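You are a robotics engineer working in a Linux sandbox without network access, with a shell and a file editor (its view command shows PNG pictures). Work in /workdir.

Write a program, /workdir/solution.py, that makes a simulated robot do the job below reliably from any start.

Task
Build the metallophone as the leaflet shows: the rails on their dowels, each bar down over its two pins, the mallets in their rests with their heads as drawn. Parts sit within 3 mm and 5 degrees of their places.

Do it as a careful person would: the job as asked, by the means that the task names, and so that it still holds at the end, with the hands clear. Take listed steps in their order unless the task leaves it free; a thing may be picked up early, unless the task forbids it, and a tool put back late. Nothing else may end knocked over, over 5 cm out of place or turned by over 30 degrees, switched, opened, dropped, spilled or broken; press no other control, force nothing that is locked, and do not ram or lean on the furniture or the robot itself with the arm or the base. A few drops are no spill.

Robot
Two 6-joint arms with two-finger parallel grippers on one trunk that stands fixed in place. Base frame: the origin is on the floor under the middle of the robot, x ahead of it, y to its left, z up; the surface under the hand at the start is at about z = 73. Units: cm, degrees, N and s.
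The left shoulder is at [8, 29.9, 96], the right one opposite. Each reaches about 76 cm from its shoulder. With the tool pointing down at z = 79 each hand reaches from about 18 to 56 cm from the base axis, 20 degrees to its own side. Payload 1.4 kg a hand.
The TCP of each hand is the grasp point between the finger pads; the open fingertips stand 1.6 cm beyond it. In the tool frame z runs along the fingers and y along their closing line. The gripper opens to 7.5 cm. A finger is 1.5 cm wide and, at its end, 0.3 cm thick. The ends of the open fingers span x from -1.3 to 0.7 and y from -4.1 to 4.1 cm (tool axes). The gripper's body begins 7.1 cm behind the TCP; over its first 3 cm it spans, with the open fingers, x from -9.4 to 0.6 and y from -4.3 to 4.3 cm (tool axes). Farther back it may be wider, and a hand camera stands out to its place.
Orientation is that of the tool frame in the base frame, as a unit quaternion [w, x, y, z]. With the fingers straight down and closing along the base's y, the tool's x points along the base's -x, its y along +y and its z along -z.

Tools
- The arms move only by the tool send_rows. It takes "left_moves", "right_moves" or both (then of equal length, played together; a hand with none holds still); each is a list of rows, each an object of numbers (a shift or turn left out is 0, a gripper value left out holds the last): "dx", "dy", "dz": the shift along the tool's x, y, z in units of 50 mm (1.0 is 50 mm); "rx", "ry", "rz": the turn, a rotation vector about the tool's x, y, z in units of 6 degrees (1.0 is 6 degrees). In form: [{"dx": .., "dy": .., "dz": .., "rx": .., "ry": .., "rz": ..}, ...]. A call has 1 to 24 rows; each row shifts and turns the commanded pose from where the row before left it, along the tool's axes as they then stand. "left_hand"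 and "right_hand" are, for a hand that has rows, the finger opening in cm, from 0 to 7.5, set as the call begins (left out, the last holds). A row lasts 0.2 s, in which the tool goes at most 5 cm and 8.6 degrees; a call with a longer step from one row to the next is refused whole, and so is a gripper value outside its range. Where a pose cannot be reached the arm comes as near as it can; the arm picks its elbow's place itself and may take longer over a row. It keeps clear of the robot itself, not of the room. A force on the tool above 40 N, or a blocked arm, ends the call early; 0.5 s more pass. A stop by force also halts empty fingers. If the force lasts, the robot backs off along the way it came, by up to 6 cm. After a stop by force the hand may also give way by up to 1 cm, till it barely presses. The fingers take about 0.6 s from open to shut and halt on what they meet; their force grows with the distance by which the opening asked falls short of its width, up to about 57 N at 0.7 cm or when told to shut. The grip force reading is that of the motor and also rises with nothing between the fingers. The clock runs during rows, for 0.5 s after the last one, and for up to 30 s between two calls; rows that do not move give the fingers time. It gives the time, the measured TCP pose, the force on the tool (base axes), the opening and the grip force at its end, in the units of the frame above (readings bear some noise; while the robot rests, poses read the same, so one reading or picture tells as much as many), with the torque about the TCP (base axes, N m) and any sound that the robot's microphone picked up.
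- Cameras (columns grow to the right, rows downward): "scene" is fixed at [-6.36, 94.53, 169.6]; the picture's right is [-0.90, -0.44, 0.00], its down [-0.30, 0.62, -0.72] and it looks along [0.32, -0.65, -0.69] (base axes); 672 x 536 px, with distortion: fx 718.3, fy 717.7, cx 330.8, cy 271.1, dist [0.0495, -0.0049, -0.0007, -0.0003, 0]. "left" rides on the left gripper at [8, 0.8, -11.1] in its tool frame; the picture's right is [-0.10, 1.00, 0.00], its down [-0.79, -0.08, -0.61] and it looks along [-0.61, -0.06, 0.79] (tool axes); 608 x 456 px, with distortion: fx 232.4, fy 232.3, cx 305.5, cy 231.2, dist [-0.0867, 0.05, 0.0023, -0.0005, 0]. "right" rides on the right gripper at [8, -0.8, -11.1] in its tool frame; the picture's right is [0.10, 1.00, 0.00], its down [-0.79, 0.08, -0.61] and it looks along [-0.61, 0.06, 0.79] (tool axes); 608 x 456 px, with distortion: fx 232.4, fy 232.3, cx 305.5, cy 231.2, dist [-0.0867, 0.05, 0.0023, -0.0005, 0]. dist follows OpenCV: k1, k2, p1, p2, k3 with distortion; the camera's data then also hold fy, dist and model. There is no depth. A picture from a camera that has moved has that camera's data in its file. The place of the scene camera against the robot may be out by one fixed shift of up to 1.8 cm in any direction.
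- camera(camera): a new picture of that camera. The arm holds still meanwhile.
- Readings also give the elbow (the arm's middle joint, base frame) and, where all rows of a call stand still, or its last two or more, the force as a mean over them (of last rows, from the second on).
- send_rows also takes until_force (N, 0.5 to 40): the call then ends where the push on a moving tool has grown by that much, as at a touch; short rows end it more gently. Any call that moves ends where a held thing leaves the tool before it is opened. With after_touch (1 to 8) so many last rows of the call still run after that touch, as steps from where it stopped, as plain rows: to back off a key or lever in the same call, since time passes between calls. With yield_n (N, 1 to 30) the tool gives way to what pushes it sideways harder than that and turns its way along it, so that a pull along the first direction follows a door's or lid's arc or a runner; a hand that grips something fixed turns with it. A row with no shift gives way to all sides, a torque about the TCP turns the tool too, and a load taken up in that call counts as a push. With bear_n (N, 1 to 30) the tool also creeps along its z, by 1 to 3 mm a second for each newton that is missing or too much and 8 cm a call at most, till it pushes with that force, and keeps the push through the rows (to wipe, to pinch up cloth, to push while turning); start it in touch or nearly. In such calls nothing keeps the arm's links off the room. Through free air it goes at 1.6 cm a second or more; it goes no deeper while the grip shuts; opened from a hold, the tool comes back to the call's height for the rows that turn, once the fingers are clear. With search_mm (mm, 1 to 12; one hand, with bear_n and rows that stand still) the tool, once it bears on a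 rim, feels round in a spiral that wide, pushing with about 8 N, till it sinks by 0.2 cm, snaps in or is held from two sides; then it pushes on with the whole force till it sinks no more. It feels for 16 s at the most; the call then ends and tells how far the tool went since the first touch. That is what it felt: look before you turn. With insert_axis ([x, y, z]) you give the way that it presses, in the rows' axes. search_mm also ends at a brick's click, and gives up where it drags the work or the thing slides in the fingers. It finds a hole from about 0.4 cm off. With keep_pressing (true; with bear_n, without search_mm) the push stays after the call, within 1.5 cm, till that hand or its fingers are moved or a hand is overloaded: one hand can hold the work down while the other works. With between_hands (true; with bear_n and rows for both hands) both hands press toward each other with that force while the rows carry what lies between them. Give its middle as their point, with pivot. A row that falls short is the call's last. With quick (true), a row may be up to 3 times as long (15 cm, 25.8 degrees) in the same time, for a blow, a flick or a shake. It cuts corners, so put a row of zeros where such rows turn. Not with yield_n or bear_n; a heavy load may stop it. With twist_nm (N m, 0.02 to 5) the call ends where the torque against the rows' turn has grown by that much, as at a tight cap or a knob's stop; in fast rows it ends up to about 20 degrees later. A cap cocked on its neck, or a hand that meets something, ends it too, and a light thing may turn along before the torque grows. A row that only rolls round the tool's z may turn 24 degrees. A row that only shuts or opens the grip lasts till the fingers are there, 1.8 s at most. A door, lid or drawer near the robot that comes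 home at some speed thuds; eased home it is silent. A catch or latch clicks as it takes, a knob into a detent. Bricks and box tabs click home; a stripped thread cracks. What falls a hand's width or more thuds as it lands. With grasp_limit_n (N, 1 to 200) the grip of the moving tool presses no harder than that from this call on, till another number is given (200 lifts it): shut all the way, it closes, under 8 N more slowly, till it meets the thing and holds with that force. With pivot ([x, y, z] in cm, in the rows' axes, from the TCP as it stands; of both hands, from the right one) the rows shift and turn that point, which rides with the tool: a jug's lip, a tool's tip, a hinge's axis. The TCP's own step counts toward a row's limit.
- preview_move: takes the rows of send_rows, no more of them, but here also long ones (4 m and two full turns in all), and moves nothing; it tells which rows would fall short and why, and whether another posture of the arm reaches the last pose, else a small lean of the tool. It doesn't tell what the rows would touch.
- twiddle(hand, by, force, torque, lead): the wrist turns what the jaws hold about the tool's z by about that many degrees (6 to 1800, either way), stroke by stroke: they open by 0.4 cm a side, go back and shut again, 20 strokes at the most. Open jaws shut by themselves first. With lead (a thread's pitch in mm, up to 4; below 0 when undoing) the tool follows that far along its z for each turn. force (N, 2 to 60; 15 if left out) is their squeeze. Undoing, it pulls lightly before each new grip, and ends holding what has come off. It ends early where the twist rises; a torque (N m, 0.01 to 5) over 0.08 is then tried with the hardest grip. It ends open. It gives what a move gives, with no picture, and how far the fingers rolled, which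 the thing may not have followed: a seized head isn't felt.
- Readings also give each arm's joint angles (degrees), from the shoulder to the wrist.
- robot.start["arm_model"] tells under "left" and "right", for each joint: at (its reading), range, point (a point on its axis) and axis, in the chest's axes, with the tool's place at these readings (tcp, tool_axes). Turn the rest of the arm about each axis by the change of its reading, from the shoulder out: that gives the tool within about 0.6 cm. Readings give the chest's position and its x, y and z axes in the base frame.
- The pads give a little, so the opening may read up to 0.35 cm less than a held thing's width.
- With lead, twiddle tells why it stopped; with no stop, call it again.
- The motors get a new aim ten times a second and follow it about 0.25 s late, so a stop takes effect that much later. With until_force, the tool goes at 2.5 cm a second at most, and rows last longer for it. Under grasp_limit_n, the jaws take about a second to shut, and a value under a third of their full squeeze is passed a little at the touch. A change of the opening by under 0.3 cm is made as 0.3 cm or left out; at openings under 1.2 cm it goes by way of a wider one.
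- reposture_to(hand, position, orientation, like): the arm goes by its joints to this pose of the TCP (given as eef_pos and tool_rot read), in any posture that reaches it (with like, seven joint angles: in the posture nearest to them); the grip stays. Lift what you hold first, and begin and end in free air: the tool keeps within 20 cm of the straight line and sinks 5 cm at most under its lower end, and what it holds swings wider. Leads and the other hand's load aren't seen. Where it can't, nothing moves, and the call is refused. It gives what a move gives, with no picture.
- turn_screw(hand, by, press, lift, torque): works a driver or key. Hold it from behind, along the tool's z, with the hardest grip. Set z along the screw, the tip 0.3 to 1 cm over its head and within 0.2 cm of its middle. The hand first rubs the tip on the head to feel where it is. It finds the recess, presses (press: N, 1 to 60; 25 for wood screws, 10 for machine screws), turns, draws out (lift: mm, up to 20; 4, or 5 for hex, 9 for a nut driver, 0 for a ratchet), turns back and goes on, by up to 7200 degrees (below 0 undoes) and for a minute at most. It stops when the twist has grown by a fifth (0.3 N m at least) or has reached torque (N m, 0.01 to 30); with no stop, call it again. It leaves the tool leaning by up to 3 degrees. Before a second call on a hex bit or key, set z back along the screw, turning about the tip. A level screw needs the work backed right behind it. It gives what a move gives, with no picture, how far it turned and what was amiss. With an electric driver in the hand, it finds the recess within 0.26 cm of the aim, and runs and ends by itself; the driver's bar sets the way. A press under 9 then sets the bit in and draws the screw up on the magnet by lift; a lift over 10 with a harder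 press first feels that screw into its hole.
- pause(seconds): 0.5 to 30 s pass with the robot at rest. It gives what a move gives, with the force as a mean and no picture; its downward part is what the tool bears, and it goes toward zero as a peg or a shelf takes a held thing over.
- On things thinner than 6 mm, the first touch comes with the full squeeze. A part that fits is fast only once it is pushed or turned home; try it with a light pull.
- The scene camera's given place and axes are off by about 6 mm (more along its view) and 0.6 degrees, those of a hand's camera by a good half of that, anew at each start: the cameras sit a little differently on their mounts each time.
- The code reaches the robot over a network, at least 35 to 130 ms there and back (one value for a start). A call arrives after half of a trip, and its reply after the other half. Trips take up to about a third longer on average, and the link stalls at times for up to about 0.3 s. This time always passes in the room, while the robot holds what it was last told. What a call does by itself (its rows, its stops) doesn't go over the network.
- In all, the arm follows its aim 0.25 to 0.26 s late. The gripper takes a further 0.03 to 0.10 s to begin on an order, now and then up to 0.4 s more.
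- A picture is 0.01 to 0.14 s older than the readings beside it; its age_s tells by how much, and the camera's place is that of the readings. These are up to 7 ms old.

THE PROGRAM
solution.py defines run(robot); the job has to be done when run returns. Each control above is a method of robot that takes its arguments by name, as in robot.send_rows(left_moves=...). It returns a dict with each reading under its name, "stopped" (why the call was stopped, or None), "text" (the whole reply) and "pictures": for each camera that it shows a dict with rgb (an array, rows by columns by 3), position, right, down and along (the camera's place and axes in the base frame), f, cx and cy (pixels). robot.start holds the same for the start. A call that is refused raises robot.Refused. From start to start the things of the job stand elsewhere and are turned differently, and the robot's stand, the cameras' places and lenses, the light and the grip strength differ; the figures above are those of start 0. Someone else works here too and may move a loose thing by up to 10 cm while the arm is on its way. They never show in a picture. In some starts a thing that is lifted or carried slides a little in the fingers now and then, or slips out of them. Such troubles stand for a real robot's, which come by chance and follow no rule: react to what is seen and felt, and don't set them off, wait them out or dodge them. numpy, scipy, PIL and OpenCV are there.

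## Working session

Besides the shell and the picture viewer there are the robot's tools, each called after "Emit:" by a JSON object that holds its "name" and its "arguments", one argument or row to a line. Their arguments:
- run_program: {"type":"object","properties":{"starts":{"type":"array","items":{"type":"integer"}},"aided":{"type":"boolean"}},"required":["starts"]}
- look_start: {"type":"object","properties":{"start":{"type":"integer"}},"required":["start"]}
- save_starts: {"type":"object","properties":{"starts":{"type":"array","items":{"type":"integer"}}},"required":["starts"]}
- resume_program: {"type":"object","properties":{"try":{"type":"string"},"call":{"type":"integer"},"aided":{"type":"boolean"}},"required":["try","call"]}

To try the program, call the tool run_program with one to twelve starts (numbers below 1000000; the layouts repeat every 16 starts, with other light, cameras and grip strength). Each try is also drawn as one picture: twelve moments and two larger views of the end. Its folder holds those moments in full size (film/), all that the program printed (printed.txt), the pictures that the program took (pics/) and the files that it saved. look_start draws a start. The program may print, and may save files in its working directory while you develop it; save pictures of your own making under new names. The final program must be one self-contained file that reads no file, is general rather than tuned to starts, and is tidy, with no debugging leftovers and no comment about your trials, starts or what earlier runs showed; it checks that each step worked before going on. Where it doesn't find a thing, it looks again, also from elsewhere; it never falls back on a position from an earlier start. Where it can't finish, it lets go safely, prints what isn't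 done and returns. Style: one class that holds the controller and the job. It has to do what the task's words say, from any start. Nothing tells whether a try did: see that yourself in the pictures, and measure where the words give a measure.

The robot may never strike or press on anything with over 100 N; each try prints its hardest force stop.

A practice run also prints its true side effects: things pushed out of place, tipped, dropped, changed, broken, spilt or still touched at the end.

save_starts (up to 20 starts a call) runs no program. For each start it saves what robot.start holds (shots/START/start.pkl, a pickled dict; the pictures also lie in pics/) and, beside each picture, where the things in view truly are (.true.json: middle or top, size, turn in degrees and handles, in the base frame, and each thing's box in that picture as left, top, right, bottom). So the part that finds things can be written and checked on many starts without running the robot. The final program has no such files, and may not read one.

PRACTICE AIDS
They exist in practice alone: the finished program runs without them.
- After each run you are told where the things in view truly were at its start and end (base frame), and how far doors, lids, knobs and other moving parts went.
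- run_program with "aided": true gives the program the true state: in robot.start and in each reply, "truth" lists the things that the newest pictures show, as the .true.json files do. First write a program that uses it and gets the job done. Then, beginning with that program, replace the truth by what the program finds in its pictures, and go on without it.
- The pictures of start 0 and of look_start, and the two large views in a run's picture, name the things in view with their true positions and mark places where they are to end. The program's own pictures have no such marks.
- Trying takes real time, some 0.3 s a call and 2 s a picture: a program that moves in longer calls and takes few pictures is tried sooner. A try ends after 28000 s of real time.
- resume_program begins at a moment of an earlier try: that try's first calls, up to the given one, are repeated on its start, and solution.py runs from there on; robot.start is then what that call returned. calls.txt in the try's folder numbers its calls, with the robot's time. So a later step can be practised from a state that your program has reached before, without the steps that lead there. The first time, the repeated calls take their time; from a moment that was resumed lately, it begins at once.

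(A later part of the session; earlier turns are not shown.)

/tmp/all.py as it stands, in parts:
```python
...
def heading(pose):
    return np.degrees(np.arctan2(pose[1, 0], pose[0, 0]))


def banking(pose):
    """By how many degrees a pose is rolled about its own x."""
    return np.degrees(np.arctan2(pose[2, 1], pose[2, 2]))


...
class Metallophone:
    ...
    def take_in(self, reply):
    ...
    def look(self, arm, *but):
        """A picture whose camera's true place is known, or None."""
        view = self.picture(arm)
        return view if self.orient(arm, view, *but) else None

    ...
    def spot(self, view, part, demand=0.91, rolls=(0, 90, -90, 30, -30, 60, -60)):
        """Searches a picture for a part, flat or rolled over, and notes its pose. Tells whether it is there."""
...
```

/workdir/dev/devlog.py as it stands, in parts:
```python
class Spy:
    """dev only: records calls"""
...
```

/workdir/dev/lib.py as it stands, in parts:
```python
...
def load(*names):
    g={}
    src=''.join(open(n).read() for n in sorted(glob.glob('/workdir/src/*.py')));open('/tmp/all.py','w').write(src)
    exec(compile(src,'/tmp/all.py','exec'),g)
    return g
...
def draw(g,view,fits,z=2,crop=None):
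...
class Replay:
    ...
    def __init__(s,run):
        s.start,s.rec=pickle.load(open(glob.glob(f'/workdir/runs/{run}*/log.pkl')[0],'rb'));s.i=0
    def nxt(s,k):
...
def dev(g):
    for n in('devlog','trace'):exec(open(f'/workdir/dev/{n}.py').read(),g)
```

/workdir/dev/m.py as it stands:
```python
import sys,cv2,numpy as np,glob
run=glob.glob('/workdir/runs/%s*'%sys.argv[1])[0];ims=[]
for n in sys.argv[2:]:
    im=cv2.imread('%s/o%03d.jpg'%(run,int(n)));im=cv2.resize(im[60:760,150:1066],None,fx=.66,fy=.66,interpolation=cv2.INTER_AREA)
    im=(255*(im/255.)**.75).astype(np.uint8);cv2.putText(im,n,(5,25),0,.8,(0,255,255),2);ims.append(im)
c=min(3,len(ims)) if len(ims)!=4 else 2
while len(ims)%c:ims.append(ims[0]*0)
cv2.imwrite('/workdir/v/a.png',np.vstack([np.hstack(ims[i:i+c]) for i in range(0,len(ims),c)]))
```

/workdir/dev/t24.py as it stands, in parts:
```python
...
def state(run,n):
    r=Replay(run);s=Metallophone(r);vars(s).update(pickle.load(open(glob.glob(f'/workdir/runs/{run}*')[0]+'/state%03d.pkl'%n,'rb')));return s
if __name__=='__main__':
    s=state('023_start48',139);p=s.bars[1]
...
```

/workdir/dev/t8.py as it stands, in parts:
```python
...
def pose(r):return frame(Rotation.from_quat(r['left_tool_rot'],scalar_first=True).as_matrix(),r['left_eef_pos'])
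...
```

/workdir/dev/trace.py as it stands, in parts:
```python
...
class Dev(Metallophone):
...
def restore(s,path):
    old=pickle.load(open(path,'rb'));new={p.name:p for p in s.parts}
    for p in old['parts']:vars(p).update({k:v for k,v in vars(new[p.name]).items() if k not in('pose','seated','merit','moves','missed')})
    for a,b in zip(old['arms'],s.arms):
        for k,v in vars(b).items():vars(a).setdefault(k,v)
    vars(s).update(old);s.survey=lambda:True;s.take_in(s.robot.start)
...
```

```bash
cd /workdir; cat > /tmp/q4.py <<'E'
import pickle,sys,glob,numpy as np,collections
W=[];D=[]
for f in sorted(glob.glob('/workdir/runs/0[12]*/log.pkl'))[-14:]:
    st,log=pickle.load(open(f,'rb'))
    prev=0
    for k,a,r in log:
        for h in('left','right'):
            if a.get(h+'_hand')==0:W.append(round(r[h+'_width'],2))
print(sorted(collections.Counter(W).items()))
E
python /tmp/q4.py; grep -E "DROPP|FAIL|CIRCLE|FIND|ABAN|HANDED|!!|NONE|failed|MOVED|ROUTE|spot|MEET" runs/023_start48/printed.txt | cut -c1-130 | sed -n '150,330p' | grep -v "right final\|PICK FAILED"
```

```text
[(0.0, 38), (0.21, 1), (0.42, 1), (0.44, 1), (0.45, 1), (0.55, 4), (0.56, 4), (0.57, 8), (1.71, 1), (2.05, 3), (2.07, 34), (2.08, 27), (2.09, 19), (2.1, 15), (2.11, 27), (2.13, 3), (2.44, 1), (4.06, 5), (4.07, 12), (4.08, 8)]
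636 1471 ROUTE pink bar left final c3 t30/30 l30/27  0s
662 1514 ROUTE orange bar left final c1 t42/42 l22/22  0s
665 1521 ROUTE orange bar left final c0 t34/34 l25/25  0s
675 1536 MEETING [ -19.   29.  108.   33.  -69. -100.] [ 29.  -3. 138. -27.  45. -17.] [2.79 0.   1.32] 1s
691 1574 HANDED True 2.11
691 1574 ABANDON 2.11
699 1594 FIND orange bar [-4.02 -1.77  2.85]
703 1605   spot orange bar [-3.99 -1.95  1.64] -78 tilt 14 0.63/0.19 0.61/0.00 0.81 cam 0.73/1321 d0.02/0.1 box 0.66 0.8,-0.2,0.1 
703 1605 ROUTE orange bar left final c0 t24/10 l24/35  0s
727 1650 ROUTE yellow bar left STOP [-10.  -4.   0.] 60 c15 t17/30 l39/24 flush 4s
730 1661 FIND yellow bar [  1.04 -10.38   1.67]
735 1682   spot yellow bar [ 1.52 -8.81  1.95] 92 tilt 15 0.67/0.00 0.68/0.00 0.70 cam 0.76/1170 d0.12/0.2 box 0.74 0.9,-0.7,-0.0 
735 1682 ROUTE yellow bar NONE 4s
735 1682 FIND yellow bar [ 1.52 -8.81  1.95]
737 1691   spot yellow bar [ 1.51 -8.8   1.98] 93 tilt 15 0.41/0.33 0.49/0.44 0.73 cam 0.76/1147 d0.05/0.1 box 0.73 0.9,-0.7,-0.0 
737 1691 ROUTE yellow bar NONE 4s
737 1691 FIND yellow bar [ 1.51 -8.8   1.98]
741 1710   spot yellow bar [ 1.44 -9.04  2.52] 89 tilt 56 0.57/0.59 0.59/0.57 0.59 cam 0.80/955 d0.03/0.1 box 0.79 0.9,-0.6,-0.0 b
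741 1710 ROUTE yellow bar NONE 2s
741 1710 FIND yellow bar [ 1.44 -9.04  2.52]
746 1728   spot yellow bar [ 1.48 -9.03  2.5 ] 89 tilt 51 0.49/0.17 0.45/0.51 0.46 cam 0.80/1296 d0.06/0.2 box 0.80 0.8,-0.7,-0.0 
746 1728 ROUTE yellow bar NONE 1s
746 1728 FIND yellow bar [ 1.48 -9.03  2.5 ]
755 1766   spot yellow bar [ 1.53 -8.85  1.93] 93 tilt 15 0.65/0.00 0.68/0.00 0.73 cam 0.76/1160 d0.08/0.2 box 0.74 0.9,-0.7,-0.0 
755 1766 ROUTE green bar left final c5 t18/0 l17/27 flush 0s
   !! 811 None clock: 1880.6 left_eef_pos: [26.39, 39.8, 97.97] left_tool_rot: [0.086, 0.0, 0.996, -0.009] left_ft_force: [0.4, -0
   !! 820 stopped in row 1 (right hand): the force on the tool passed its limit at 43 N (the readings are from after the stop); th
837 1956 DROPPING teal bar [ 9.18 -1.99  9.93] bank 0
839 1959   TRAVEL FAILED [ 8.45 -2.15  9.76]
839 1959  SEAT FAILED
839 1959 ABANDON 0.0
841 1962 FIND teal bar [ 9.31 -1.82  8.65]
844 1972   spot teal bar [ 9.16 -1.86  4.95] 0 tilt 0 0.54/0.66 0.55/0.64 0.84 cam 0.75/1270 d0.09/0.3 box 0.74 1.2,0.3,0.2 bank -
855 2002 DROPPING purple bar [  8.82 -13.03   9.57] bank -4
857 2004   TRAVEL FAILED [ 9.62 -9.56  9.61]
857 2004  SEAT FAILED
857 2004 ABANDON 0.0
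859 2008 FIND purple bar [  9.12 -11.18   9.71]
861 2010   spot purple bar [  8.57 -11.66   5.38] -0 tilt 1 0.47/0.12 0.45/0.46 0.79 cam 0.74/1300 d0.13/0.2 box 0.71 1.5,0.4,0.3 
861 2010 ROUTE purple bar left final c8 t30/30 l28/30 flush 1s
888 2061 ROUTE yellow bar NONE 5s
888 2061 FIND yellow bar [ 1.53 -8.85  1.93]
894 2082   spot yellow bar [ 1.35 -8.93  2.36] 90 tilt 12 0.42/0.47 0.61/0.54 0.70 cam 0.77/1264 d0.10/0.3 box 0.74 1.7,0.2,0.3 ba
894 2082 ROUTE yellow bar left STOP [-8.  0.  0.] 60 c13 t6/10 l34/24 flush 4s
904 2112 ROUTE yellow bar right STOP [ -8. -16.   0.] -60 c15 t7/10 l20/24 flush 9s
907 2132 FIND yellow bar [ 1.19 -8.88  2.4 ]
933 2208   spot yellow bar [ 1.39 -9.18  2.5 ] 89 tilt 90 0.63/0.68 0.79/0.56 0.76 cam 0.79/1445 d0.07/0.1 box 0.77 2.0,-0.2,0.5 b
943 2231 MEETING [ 37.  -5. 143. -29.  23. -10.] [-36. -10. 139. -18.  -8. -30.] [4.34 0.   1.27] 2s
957 2259 HANDED True 2.11
957 2259 ABANDON 2.11
964 2274 FIND yellow bar [-6.31  0.07  0.72]
972 2292   spot yellow bar [-6.29  0.04 -0.  ] 91 tilt 0 0.43/0.45 0.48/0.46 0.85 cam 0.74/1101 d0.09/0.3 box 0.72 2.0,-0.1,0.5 ba
995 2340   CIRCLE
1002 2353 ROUTE mallet left final c0 t5/5 l9/37  0s
1015 2384 DROPPING mallet [1.13 0.05 5.23] bank -1
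1017 2386   TRAVEL FAILED [1.1  1.91 5.88]
1017 2386  SEAT FAILED
1017 2386 ABANDON 0.0
1019 2390 FIND mallet [ 1.28 -0.11  5.2 ]
1022 2395   spot mallet [1.05 0.08 2.21] 90 tilt 0 0.58/0.00 0.53/0.06 0.84 cam 0.77/1526 d0.12/0.2 box 0.73 2.2,-0.8,0.4 bank 0
1033 2420 DROPPING mallet [ -9.69 -23.07   4.4 ] bank 0
1035 2423   TRAVEL FAILED [-1.66 -2.04  5.88]
1035 2423  SEAT FAILED
1035 2423 ABANDON 0.0
1037 2427 FIND mallet [ -8.34 -18.83   4.37]
1040 2432   spot mallet [ -8.78 -22.77   0.64] -95 tilt 2 0.64/0.00 0.64/0.60 0.82 cam 0.77/979 d0.06/0.1 box 0.74 2.3,0.3,0.5 ban
BRIEF {'ROUTE': 78, 'TRAVEL FAILED': 12, 'SEAT FAILED': 10, 'ABANDON': 20, 'FIND': 30, 'CIRCLE': 3, 'STOP': 6, 'HANDED': 8, 'NONE'
```

```bash
cd /workdir; grep -E "DROPP|FAIL|CIRCLE|FIND|ABAN|HANDED|!!|NONE|failed|MOVED|ROUTE|spot|MEET" runs/023_start51/printed.txt | grep -v "TRAVEL FAILED\|SEAT FAILED\|ABANDON 0.0" | sed -e 's/cam .* bank/bank/' | cut -c1-110 | sed -n '13,100p'
```

```text
 11   30   spot teal bar [ -2.56 -28.5    1.2 ] 90 tilt 0 0.47/0.55 0.50/0.47 0.85 bank 0
 11   30   spot mallet [-11.07 -28.11   1.42] -90 tilt 0 0.61/0.00 0.52/0.00 0.82 bank -0
 13   35 ROUTE rail left final c1 t30/30 l27/16  0s
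 24   60 DROPPING rail [0.54 0.29 5.69] bank 1
 28   67 FIND rail [ 5.75 -0.12  6.24]
 30   70   spot rail [0.47 0.27 2.61] 88 tilt 0 0.40/0.03 0.53/0.00 0.80 bank 0
 30   70 ROUTE rail left final c1 t30/30 l39/15  0s
 56  115    locate failed left cam 0.43/214 d0.00/0.0
 56  115    locate failed left cam 0.43/213 d0.00/0.0
 56  115    locate failed left cam 0.42/213 d0.00/0.0
 57  115    locate failed left cam 0.43/216 d0.00/0.0
 57  115    locate failed left cam 0.43/216 d0.00/0.0
 57  115    locate failed left cam 0.43/216 d0.00/0.0
 57  115 FIND rail [12.25  0.02  3.37]
 74  201   spot rail [11.43 -0.01  4.14] 88 tilt 90 0.61/0.32 0.46/0.00 0.79 bank 90
 74  201 ROUTE rail left final c3 t12/12 l9/9  0s
 80  223 FIND rail [11.43 -0.01  4.14]
126  436   spot rail [-14.68   0.13   1.13] 90 tilt 56 0.67/0.41 0.53/0.00 0.73 bank 56
126  436  PICK FAILED 7.45
126  436 ROUTE rail right final c3 t24/24 l35/35  0s
128  449  PICK FAILED 2.94
128  449 ROUTE rail right final c3 t21/21 l32/32  0s
138  465 MEETING [  53.   -5.  134.    5.   -5. -113.] [-22.  14. 108.  35. -39. -83.] [0.   0.1  3.42] 1s
148  490 HANDED False 1.69
148  490 ABANDON 1.69
154  504 FIND rail [-9.96 -0.09  1.58]
158  513   spot rail [-9.08 -0.36 -0.  ] 90 tilt 0 0.55/0.00 0.66/0.00 0.82 bank -0
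158  513 ROUTE rail left final c5 t15/15 l30/13  0s
162  528 FIND rail [-13.05  -0.02   0.  ]
169  562   spot rail [11.21 -6.39  4.14] 87 tilt 90 0.38/0.00 0.62/0.00 0.72 bank 90
169  562  PICK FAILED 7.5
169  562 ROUTE rail left final c4 t31/31 l7/7  0s
171  569 FIND rail [11.21 -6.39  4.14]
182  622   spot rail [12.3  -0.03  3.24] 87 tilt 0 0.71/0.51 0.56/0.42 0.78 bank -0
182  622  PICK FAILED 7.47
182  622 ROUTE rail left final c5 t20/20 l32/20  0s
206  665 ROUTE red bar right STOP [-12.  -4.   0.] 60 c10 t10/10 l30/29  10s
217  701 DROPPING red bar [ -6.   -14.31   4.87] bank 0
221  708 FIND red bar [ -8.17 -10.14   5.22]
246  775   spot red bar [ -6.26 -13.75   0.  ] 75 tilt 0 0.30/0.45 0.39/0.52 0.81 bank -0
246  775 ROUTE red bar left STOP [-14.  12.   0.] -90 c10 t10/10 l17/11 flush 1s
250  788   spot red bar [ -6.4  -14.     0.33] 74 tilt 22 0.29/0.46 0.38/0.54 0.63 bank -22
250  788  PICK FAILED 3.57
250  788 ROUTE red bar NONE 5s
250  788 FIND red bar [ -6.4  -14.     0.33]
254  806   spot red bar [ -6.18 -13.8    0.  ] 75 tilt 0 0.35/0.42 0.24/0.24 0.79 bank -0
254  806 ROUTE red bar left STOP [-14.  12.   0.] -90 c10 t10/10 l16/11 flush 1s
273  853 ROUTE red bar left final c1 t15/15 l22/16 flush 0s
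298  900 ROUTE orange bar left final c0 t15/15 l14/14  0s
309  923 DROPPING orange bar [9.05 9.87 7.99] bank 1
313  929 FIND orange bar [9.04 9.81 8.04]
315  931   spot orange bar [ 9.22 10.42  5.38] -0 tilt 38 0.45/0.44 0.61/0.68 0.63 bank -38
315  931 ROUTE orange bar NONE 1s
315  931 FIND orange bar [ 9.22 10.42  5.38]
319  950   spot orange bar [ 9.08 10.43  5.76] 0 tilt 41 0.31/0.58 0.38/0.53 0.56 bank -41
319  950 ROUTE orange bar NONE 1s
319  950 FIND orange bar [ 9.08 10.43  5.76]
321  956   spot orange bar [ 9.07 10.43  5.74] 0 tilt 41 0.31/0.58 0.39/0.62 0.57 bank -41
321  956 ROUTE orange bar NONE 1s
321  956 FIND orange bar [ 9.07 10.43  5.74]
326  976   spot orange bar [ 8.68 10.61  5.86] -0 tilt 48 0.54/0.81 0.40/0.60 0.39 bank -48
326  976 ROUTE orange bar NONE 3s
326  976 FIND orange bar [ 8.68 10.61  5.86]
328  983   spot orange bar [ 8.24 11.19  6.26] -2 tilt 33 0.61/0.72 0.47/0.87 0.31 bank -33
328  983 ROUTE yellow bar right STOP [-14. -12.   0.] -90 c13 t6/6 l9/34  6s
340 1017 DROPPING yellow bar [  1.46 -21.96   4.96] bank 4
344 1024 FIND yellow bar [ -1.9  -19.94   5.13]
347 1027   spot yellow bar [  1.62 -21.95  -0.  ] 177 tilt 0 0.41/0.56 0.42/0.57 0.85 bank -0
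347 1027 ROUTE yellow bar right STOP [-14. -12.   0.] -90 c11 t10/10 l28/36 flush 1s
363 1059 ROUTE yellow bar left final c1 t20/20 l39/18 flush 0s
391 1112 ROUTE green bar left final c0 t20/20 l35/14  0s
402 1135 DROPPING green bar [ 4.94 11.46  9.61] bank 0
406 1141 FIND green bar [6.99 7.27 9.64]
408 1143   spot green bar [ 4.77 11.58  6.02] 30 tilt 3 0.44/0.52 0.35/0.57 0.60 bank -0
408 1143 ROUTE green bar left final c4 t17/20 l32/23 flush 0s
412 1153  PICK FAILED 3.59
412 1153 ROUTE green bar left STOP [-14. -12.   0.] -90 c17 t35/35 l37/28 flush 3s
430 1190 ROUTE green bar left final c2 t25/25 l36/20 flush 0s
456 1233 ROUTE teal bar right final c5 t32/32 l33/8  0s
467 1260 DROPPING teal bar [ 6.8  -7.87  9.77] bank -8
471 1266 FIND teal bar [ 7.84 -5.09  9.69]
475 1277   spot teal bar [ 6.43 -7.62  4.95] 17 tilt 0 0.25/0.46 0.43/0.68 0.83 bank 0
475 1277 ROUTE teal bar left final c4 t25/25 l15/24 flush 0s
492 1314 ROUTE teal bar left final c2 t25/25 l36/15 flush 0s
518 1354 ROUTE blue bar left final c2 t26/26 l10/15  0s
529 1376 DROPPING blue bar [10.5   5.31  9.84] bank 1
533 1382 FIND blue bar [10.11  0.73  9.95]
535 1384   spot blue bar [10.25  5.85  5.38] 38 tilt 0 0.51/0.51 0.56/0.35 0.84 bank 0
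```

```bash
cd /workdir; awk '$1>=40 && $1<=80' runs/023_start51/printed.txt | cut -c1-200; ls runs/023_start51/o0[5-7]*; cat dev/t23.py; python dev/m.py 023_start51 53 56
```

```text
 41   96   watch True w4.07 cam 0.71/345 d0.15/0.2 box 0.71 0.5,0.3,-0.1 0.76 slip 0.02/0.1 off [ 2.  -1.2 34.8  1.9 -1.2 34.4] F7
 43   98   watch True w4.07 cam 0.73/240 d0.06/0.3 box 0.73 0.5,0.3,-0.1 0.72 slip 0.01/0.1 off [-3.6  0.4 16.7 -2.6  0.4 16.4] F1
 45  101   watch True w4.07 cam 0.68/206 d0.10/0.2 box 0.69 0.4,0.3,-0.1 0.72 slip 0.01/0.1 off [ 2.   1.6 17.2  0.5  1.7 16.6] F1
 47  104   watch True w4.07 cam 0.70/213 d0.02/0.3 box 0.70 0.4,0.3,-0.1 0.72 slip 0.00/0.0 off [ 1.5 -0.7 17.6  0.9 -0.7 18. ] F1
 49  106   watch True w4.07 cam 0.73/214 d0.02/0.2 box 0.71 0.4,0.2,-0.1 0.72 0.72 slip 0.01/0.0 off [ 0.1  0.6 12.7  0.1  0.6 12.9] F1
 49  106   lower
 51  109   watch True w4.07 cam 0.73/201 d0.06/0.2 box 0.73 0.4,0.2,-0.1 0.72 slip 0.00/0.0 off [ 1.2  0.1  9.5  0.7  0.1 10.1] F3
 53  111   watch True w4.07 cam 0.74/171 d0.03/0.3 box 0.71 0.4,0.1,-0.1 0.76 slip 0.02/0.1 off [ 0.6  0.2 -0.8  0.3  0.2 -0.9] F2
 56  115    locate failed left cam 0.43/214 d0.00/0.0
 56  115    locate failed left cam 0.43/213 d0.00/0.0
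 56  115    locate failed left cam 0.42/213 d0.00/0.0
 56  115   confirm rail False False cam 0.42/213 d0.00/0.0  [ 0.1  0.2 -0.   0.2  0.1 -0. ]
 57  115    locate failed left cam 0.43/216 d0.00/0.0
 57  115    locate failed left cam 0.43/216 d0.00/0.0
 57  115    locate failed left cam 0.43/216 d0.00/0.0
 57  115   recheck False cam 0.43/216 d0.00/0.0  [ 0. -0.  0. -0. -0. -0.]
 57  115 FIND rail [12.25  0.02  3.37]
 74  201   spot rail [11.43 -0.01  4.14] 88 tilt 90 0.61/0.32 0.46/0.00 0.79 cam 0.73/1046 d0.12/0.1 box 0.69 -0.0,0.1,-0.1 bank 90
 74  201  found True
 74  201 ROUTE rail left final c3 t12/12 l9/9  0s
 78  220   recheck True cam 0.73/470 d0.32/0.3 box 0.72 -0.0,0.1,-0.1 0.59 0.57 [ 0.08  0.   -0.15 -0.01 -0.06 -0.  ]
 80  223   recheck False cam 0.71/386 d0.21/0.2 box 0.71 -0.0,0.1,-0.0 0.48/0.00 0.48/0.00 0.53/0.00 [-0.  0.  0.  0.  0. -0.]
 80  223 FIND rail [11.43 -0.01  4.14]
runs/023_start51/o051.jpg
runs/023_start51/o053.jpg
runs/023_start51/o056.jpg
runs/023_start51/o057.jpg
runs/023_start51/o078.jpg
from lib import *
g=load();dev(g);globals().update(g)
import os;os.chdir('/tmp')
R=Replay('019_start34');s=Dev(Spy(R))
st=sorted(glob.glob('/workdir/runs/019_start34/state*.pkl'))[-1];print(st)
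old=pickle.load(open(st,'rb'))
new={(p.name):p for p in s.parts}
for p in old['parts']:
    q=new[p.name]
    for k in('section','patch','discs'):
        if hasattr(q,k):setattr(p,k,getattr(q,k))
vars(s).update(old)
part=s.bars[5];part.pose=None
for n in(283,285,287,289,439):
    k,a,r=R.rec[n-1]
    if k!='camera':continue
    arm=s.arms[a['camera']=='right'];s.take_in(R.rec[n-2][2]);R.i=n-1
    v=s.look(arm);t=time.time();print(n,s.spot(v,part),'%.1fs'%(time.time()-t),' '.join('%.2f/%.2f@%.0f'%(f.score,getattr(f,'colour',0),banking(f.pose)) for p,f in v.checks if f.score>.65))
m=s.route(part)
arm=m.arm;arm.load=part;arm.grip=gripped(part,m.way.tool);arm.opening=.45
print(quarters(part,DOWN@arm.grip),quarters(part,part.pose),m.way.tool,arm.grip)
s.meeting(arm,s.arms[arm is s.arms[0]])
for q in(1,-1,2):
  for p in(part,s.rails[0]):
    for w in ways_to_grasp(p,q)[::171]:
      for arm in s.arms:
        if p.kind=='rail' and q==2:continue
        arm.load=p;arm.grip=gripped(p,w.tool);arm.opening=span(p,w.tool);print(p.kind,q,quarters(p,DOWN@arm.grip),end=' ');s.meeting(arm,s.arms[arm is s.arms[0]]);arm.load=None
      if q!=2:break
```

View /workdir/v/a.png

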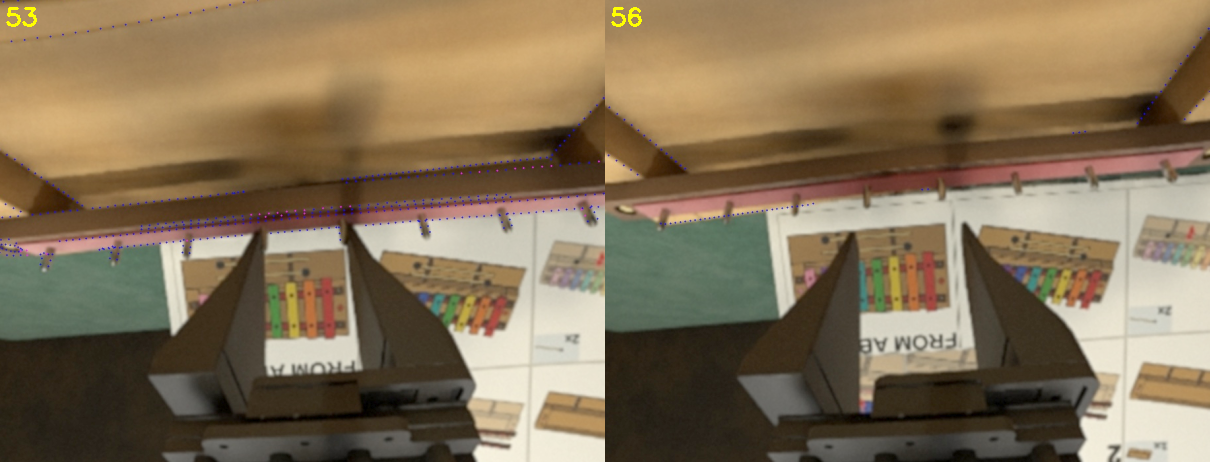

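```bash
cd /workdir; cat > dev/t25.py <<'E'
# t25.py RUN STATE PARTINDEX n n n : spot a part in logged pictures
from lib import *
g=load();dev(g);globals().update({k:v for k,v in g.items() if not k.startswith('__')})
import os;os.chdir('/tmp')
def make(run,n):
    R=Replay(run);s=Dev(Spy(R));restore(s,glob.glob(f'/workdir/runs/{run}*')[0]+'/state%03d.pkl'%n);return R,s
def view_at(R,s,n,*but):
    k,a,r=R.rec[n-1]
    if k!='camera':return None
    arm=s.arms[a['camera']=='right'];m=n-1
    while R.rec[m][0]=='camera':m-=1
    s.take_in(R.rec[m][2]);R.i=n-1
    return s.look(arm,*but)
if __name__=='__main__':
  R,s=make(sys.argv[1],int(sys.argv[2]));part=s.parts[int(sys.argv[3])];ims=[]
  for n in map(int,sys.argv[4:]):
    part.pose=None;v=view_at(R,s,n)
    if not v:continue
    t=time.time();print(n,s.spot(v,part),'%.1fs'%(time.time()-t))
    for p,f in sorted(v.checks,key=lambda c:-getattr(c[1],'merit',0))[:4]:print('    %.2f/%.2f@%.0f'%(f.score,getattr(f,'colour',0),banking(f.pose)),f.pose[:3,3],'%.0f'%heading(f.pose))
    f=max(v.checks,key=lambda c:getattr(c[1],'merit',0),default=(0,None))[1]
    im=draw(g,v,[(f.edges.points,f.met)] if f else [],1);cv2.putText(im,str(n),(5,25),0,.8,(255,255,0),2);ims.append(im[:,:,::-1])
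  while len(ims)%2:ims.append(ims[0]*0)
  cv2.imwrite('/workdir/v/b.png',np.vstack([np.hstack(ims[i:i+2]) for i in range(0,len(ims),2)]))
E
cd dev; python t25.py 023_start51 13 0 58 59 60 61 62 63 64 65 66 67 68 69 70 71 72 73 74 | cut -c1-150
```

```text
60 False 6.0s
    0.74/0.68@95 [11.77 -5.52  3.53] 87
    0.74/0.64@95 [12.09 -1.56  3.35] 85
    0.71/0.70@76 [10.6  -9.98  4.37] 86
    0.70/0.66@94 [12.04  3.75  3.66] 88
62 False 2.9s
    0.62/0.34@90 [27.04  3.3   2.62] 36
    0.46/0.35@-22 [24.91  1.55  2.86] 41
    0.63/0.00@-0 [ 11.89 -11.35   3.14] 86
    0.70/0.00@94 [ 11.27 -10.8    3.82] 85
65 False 6.3s
    0.76/0.62@-1 [12.32 -0.14  3.08] 87
    0.68/0.66@84 [11.38 -0.57  3.77] 88
    0.66/0.66@84 [11.5   1.77  3.76] 88
    0.68/0.48@15 [11.95 -0.06  3.65] 87
67 False 7.1s
    0.73/0.63@95 [12.16 -3.51  3.24] 87
    0.72/0.66@94 [12.34  3.23  3.36] 89
    0.70/0.69@94 [12.47  4.23  3.26] 91
    0.72/0.54@94 [11.74 -6.83  3.56] 85
69 False 7.8s
    0.69/0.91@-5 [12.25 -0.15  3.37] 88
    0.68/0.92@-5 [12.26 -0.1   3.36] 88
    0.68/0.92@-1 [12.24 -0.02  3.29] 88
    0.68/0.91@-2 [12.2  -0.12  3.34] 88
71 False 7.2s
    0.63/0.73@94 [11.67  0.53  3.88] 86
    0.58/0.75@94 [11.67  1.54  3.94] 87
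    0.59/0.64@-54 [13.67  0.74  3.43] 84
    0.59/0.43@92 [11.37 -8.56  3.75] 83
74 False 5.7s
    0.80/0.48@93 [12.16 -0.32  3.47] 89
    0.79/0.31@17 [11.85  0.12  3.42] 87
    0.79/0.31@74 [11.83 -0.28  3.49] 89
    0.72/0.64@94 [12.62 -3.89  2.9 ] 85
```

View /workdir/v/b.png

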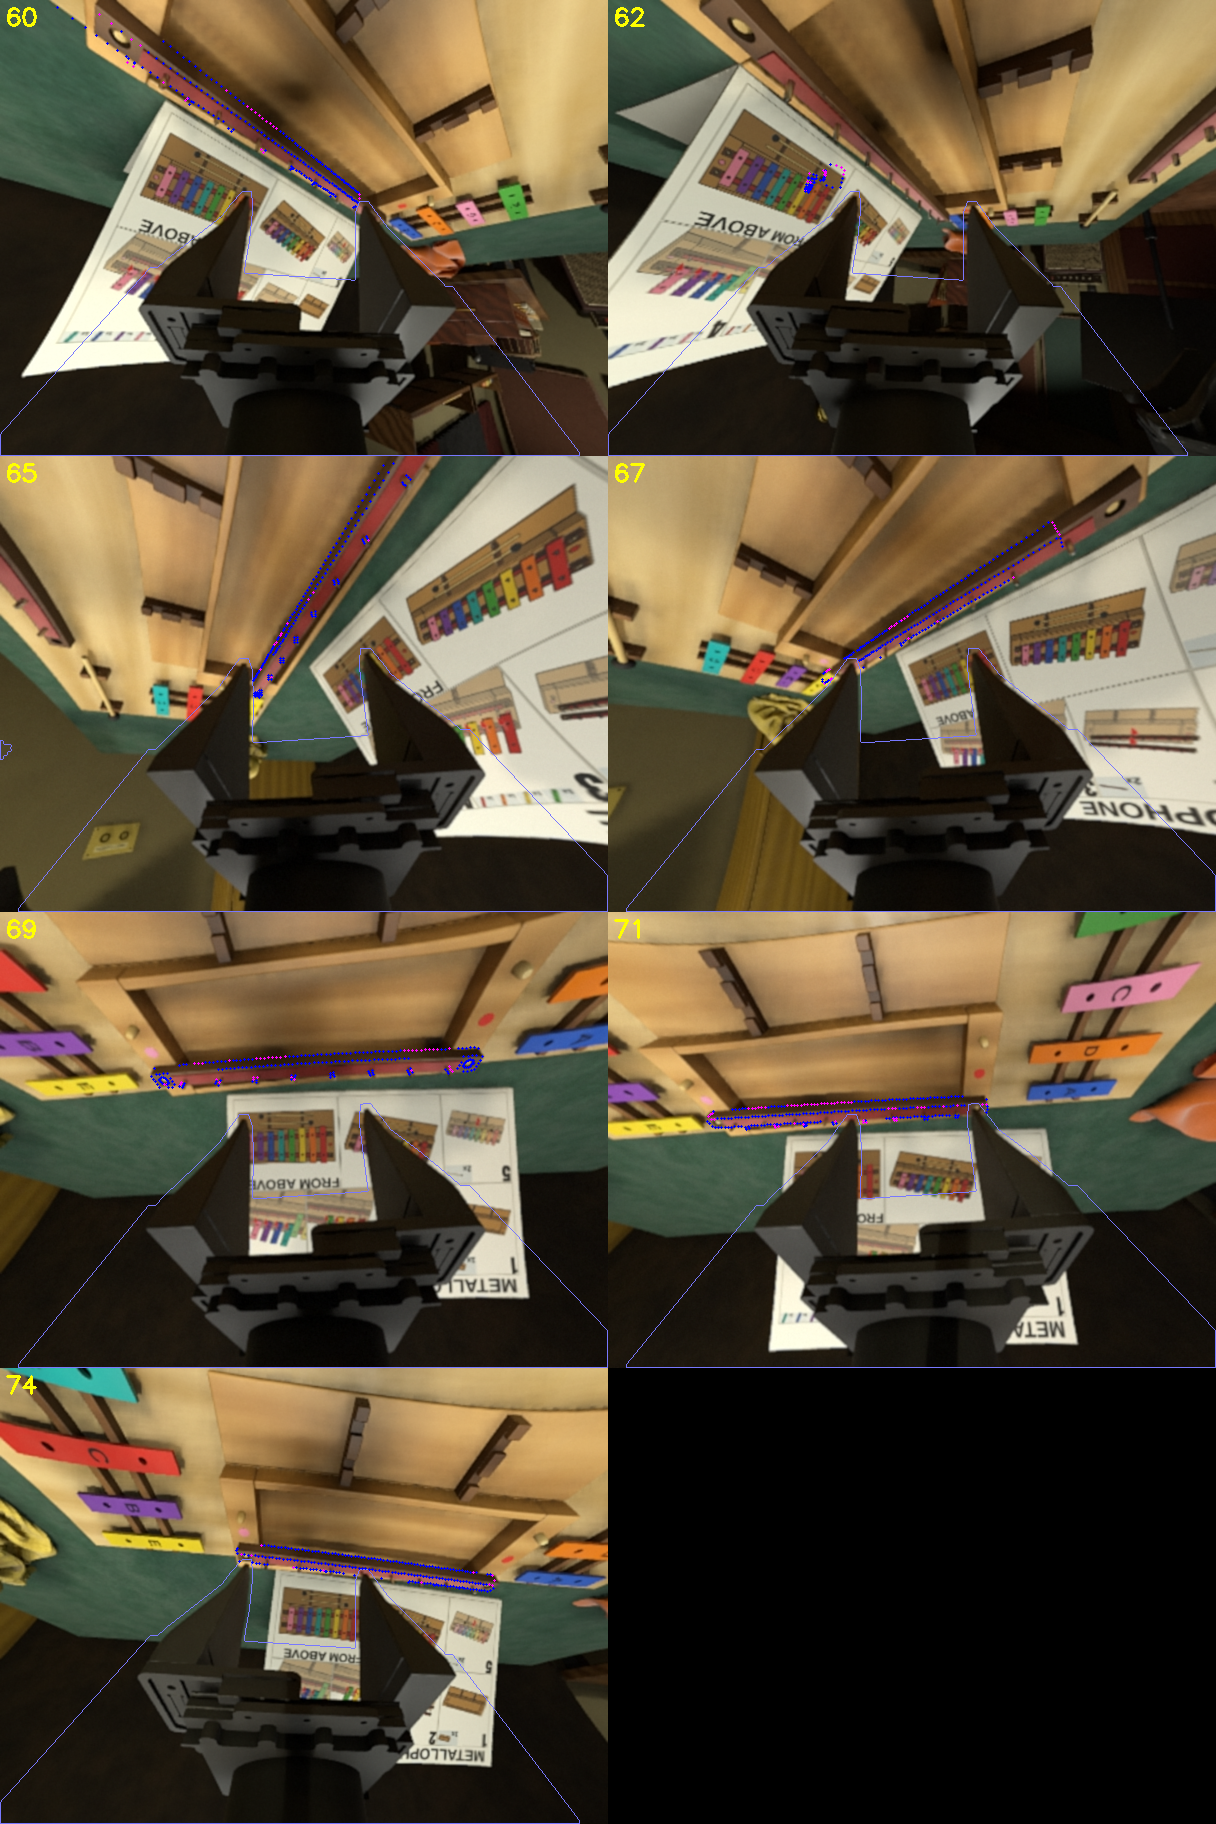

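```bash
cd /workdir; cp -r src /tmp/src023; cat > dev/t26.py <<'E'
from t25 import *
R,s=make(sys.argv[1],int(sys.argv[2]));part=s.parts[int(sys.argv[3])]
for n in map(int,sys.argv[4:]):
    part.pose=None;v=view_at(R,s,n)
    if not v:continue
    s.spot(v,part,9);print(n)
    F=[f for p,f in v.checks if hasattr(f,'colour')]
    for f in F:
        c=np.abs(f.edges.along@f.pose[:3,0])<.999;f.n=c.sum();f.detail=f.met[c].sum()/(c.sum()+3);f.m=(.5*f.score+.5*f.detail+.2*f.colour)*(f.colour>.3)
    for f in sorted(F,key=lambda f:-f.m)[:5]:print('    %.2f = %.2f %.2f(%d) %.2f @%.0f'%(f.m,f.score,f.detail,f.n,f.colour,banking(f.pose)),f.pose[:3,3],'%.0f'%heading(f.pose))
E
cd dev; python t26.py 023_start51 13 0 60 62 65 67 69 71 74 | cut -c1-150; ls ../runs/023_start51/state*; nproc
```

```text
60
    0.76 = 0.74 0.50(23) 0.68 @95 [11.77 -5.52  3.53] 87
    0.72 = 0.74 0.45(11) 0.64 @95 [12.09 -1.56  3.35] 85
    0.72 = 0.62 0.49(57) 0.81 @9 [ 11.92 -11.05   3.01] 84
    0.71 = 0.65 0.48(55) 0.72 @1 [13.27 -5.58  1.78] 86
    0.71 = 0.64 0.52(51) 0.63 @-0 [13.09 -2.54  2.19] 86
62
    0.67 = 0.62 0.59(68) 0.34 @90 [27.04  3.3   2.62] 36
    0.53 = 0.46 0.45(81) 0.35 @-22 [24.91  1.55  2.86] 41
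    0.00 = 0.63 0.55(54) 0.00 @-0 [ 11.89 -11.35   3.14] 86
    0.00 = 0.70 0.25(10) 0.00 @94 [ 11.27 -10.8    3.82] 85
    0.00 = 0.54 0.22(50) 0.00 @-87 [ 12.72 -10.63   3.67] 84
65
    0.86 = 0.76 0.72(61) 0.62 @-1 [12.32 -0.14  3.08] 87
    0.73 = 0.64 0.56(61) 0.64 @-20 [12.84  0.08  3.33] 88
    0.72 = 0.68 0.56(59) 0.48 @15 [11.95 -0.06  3.65] 87
    0.69 = 0.68 0.43(48) 0.66 @84 [11.38 -0.57  3.77] 88
    0.68 = 0.58 0.57(148) 0.57 @1 [11.99 -9.46  2.85] 84
67
    0.69 = 0.65 0.50(69) 0.61 @-5 [12.95  3.87  2.78] 91
    0.69 = 0.72 0.39(10) 0.66 @94 [12.34  3.23  3.36] 89
    0.69 = 0.62 0.52(85) 0.57 @-3 [12.48 -4.09  2.8 ] 87
    0.68 = 0.62 0.53(79) 0.54 @-5 [12.5  -4.15  2.9 ] 86
    0.68 = 0.73 0.38(13) 0.63 @95 [12.16 -3.51  3.24] 87
69
    0.87 = 0.69 0.69(94) 0.91 @-5 [12.25 -0.15  3.37] 88
    0.87 = 0.68 0.68(96) 0.92 @-1 [12.24 -0.02  3.29] 88
    0.86 = 0.68 0.68(96) 0.91 @-2 [12.2  -0.12  3.34] 88
    0.86 = 0.68 0.67(95) 0.92 @-5 [12.26 -0.1   3.36] 88
    0.81 = 0.67 0.63(94) 0.81 @18 [11.82  0.05  3.54] 87
71
    0.71 = 0.63 0.50(43) 0.73 @94 [11.67  0.53  3.88] 86
    0.70 = 0.59 0.56(60) 0.64 @-54 [13.67  0.74  3.43] 84
    0.63 = 0.54 0.48(49) 0.61 @-1 [13.08  0.22  1.74] 89
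    0.61 = 0.58 0.34(38) 0.75 @94 [11.67  1.54  3.94] 87
    0.60 = 0.49 0.43(84) 0.72 @-11 [12.18  1.31  3.62] 85
74
    0.83 = 0.79 0.75(82) 0.31 @17 [11.85  0.12  3.42] 87
    0.75 = 0.80 0.50(17) 0.48 @93 [12.16 -0.32  3.47] 89
    0.75 = 0.77 0.59(63) 0.32 @0 [12.85 -0.07  2.73] 85
    0.71 = 0.70 0.54(70) 0.45 @30 [11.91 -3.75  2.92] 84
    0.70 = 0.72 0.42(14) 0.64 @94 [12.62 -3.89  2.9 ] 85
../runs/023_start51/state013.pkl
../runs/023_start51/state158.pkl
../runs/023_start51/state182.pkl
../runs/023_start51/state206.pkl
../runs/023_start51/state298.pkl
../runs/023_start51/state328.pkl
../runs/023_start51/state391.pkl
../runs/023_start51/state456.pkl
../runs/023_start51/state518.pkl
../runs/023_start51/state559.pkl
../runs/023_start51/state617.pkl
../runs/023_start51/state668.pkl
../runs/023_start51/state695.pkl
../runs/023_start51/state712.pkl
2
```

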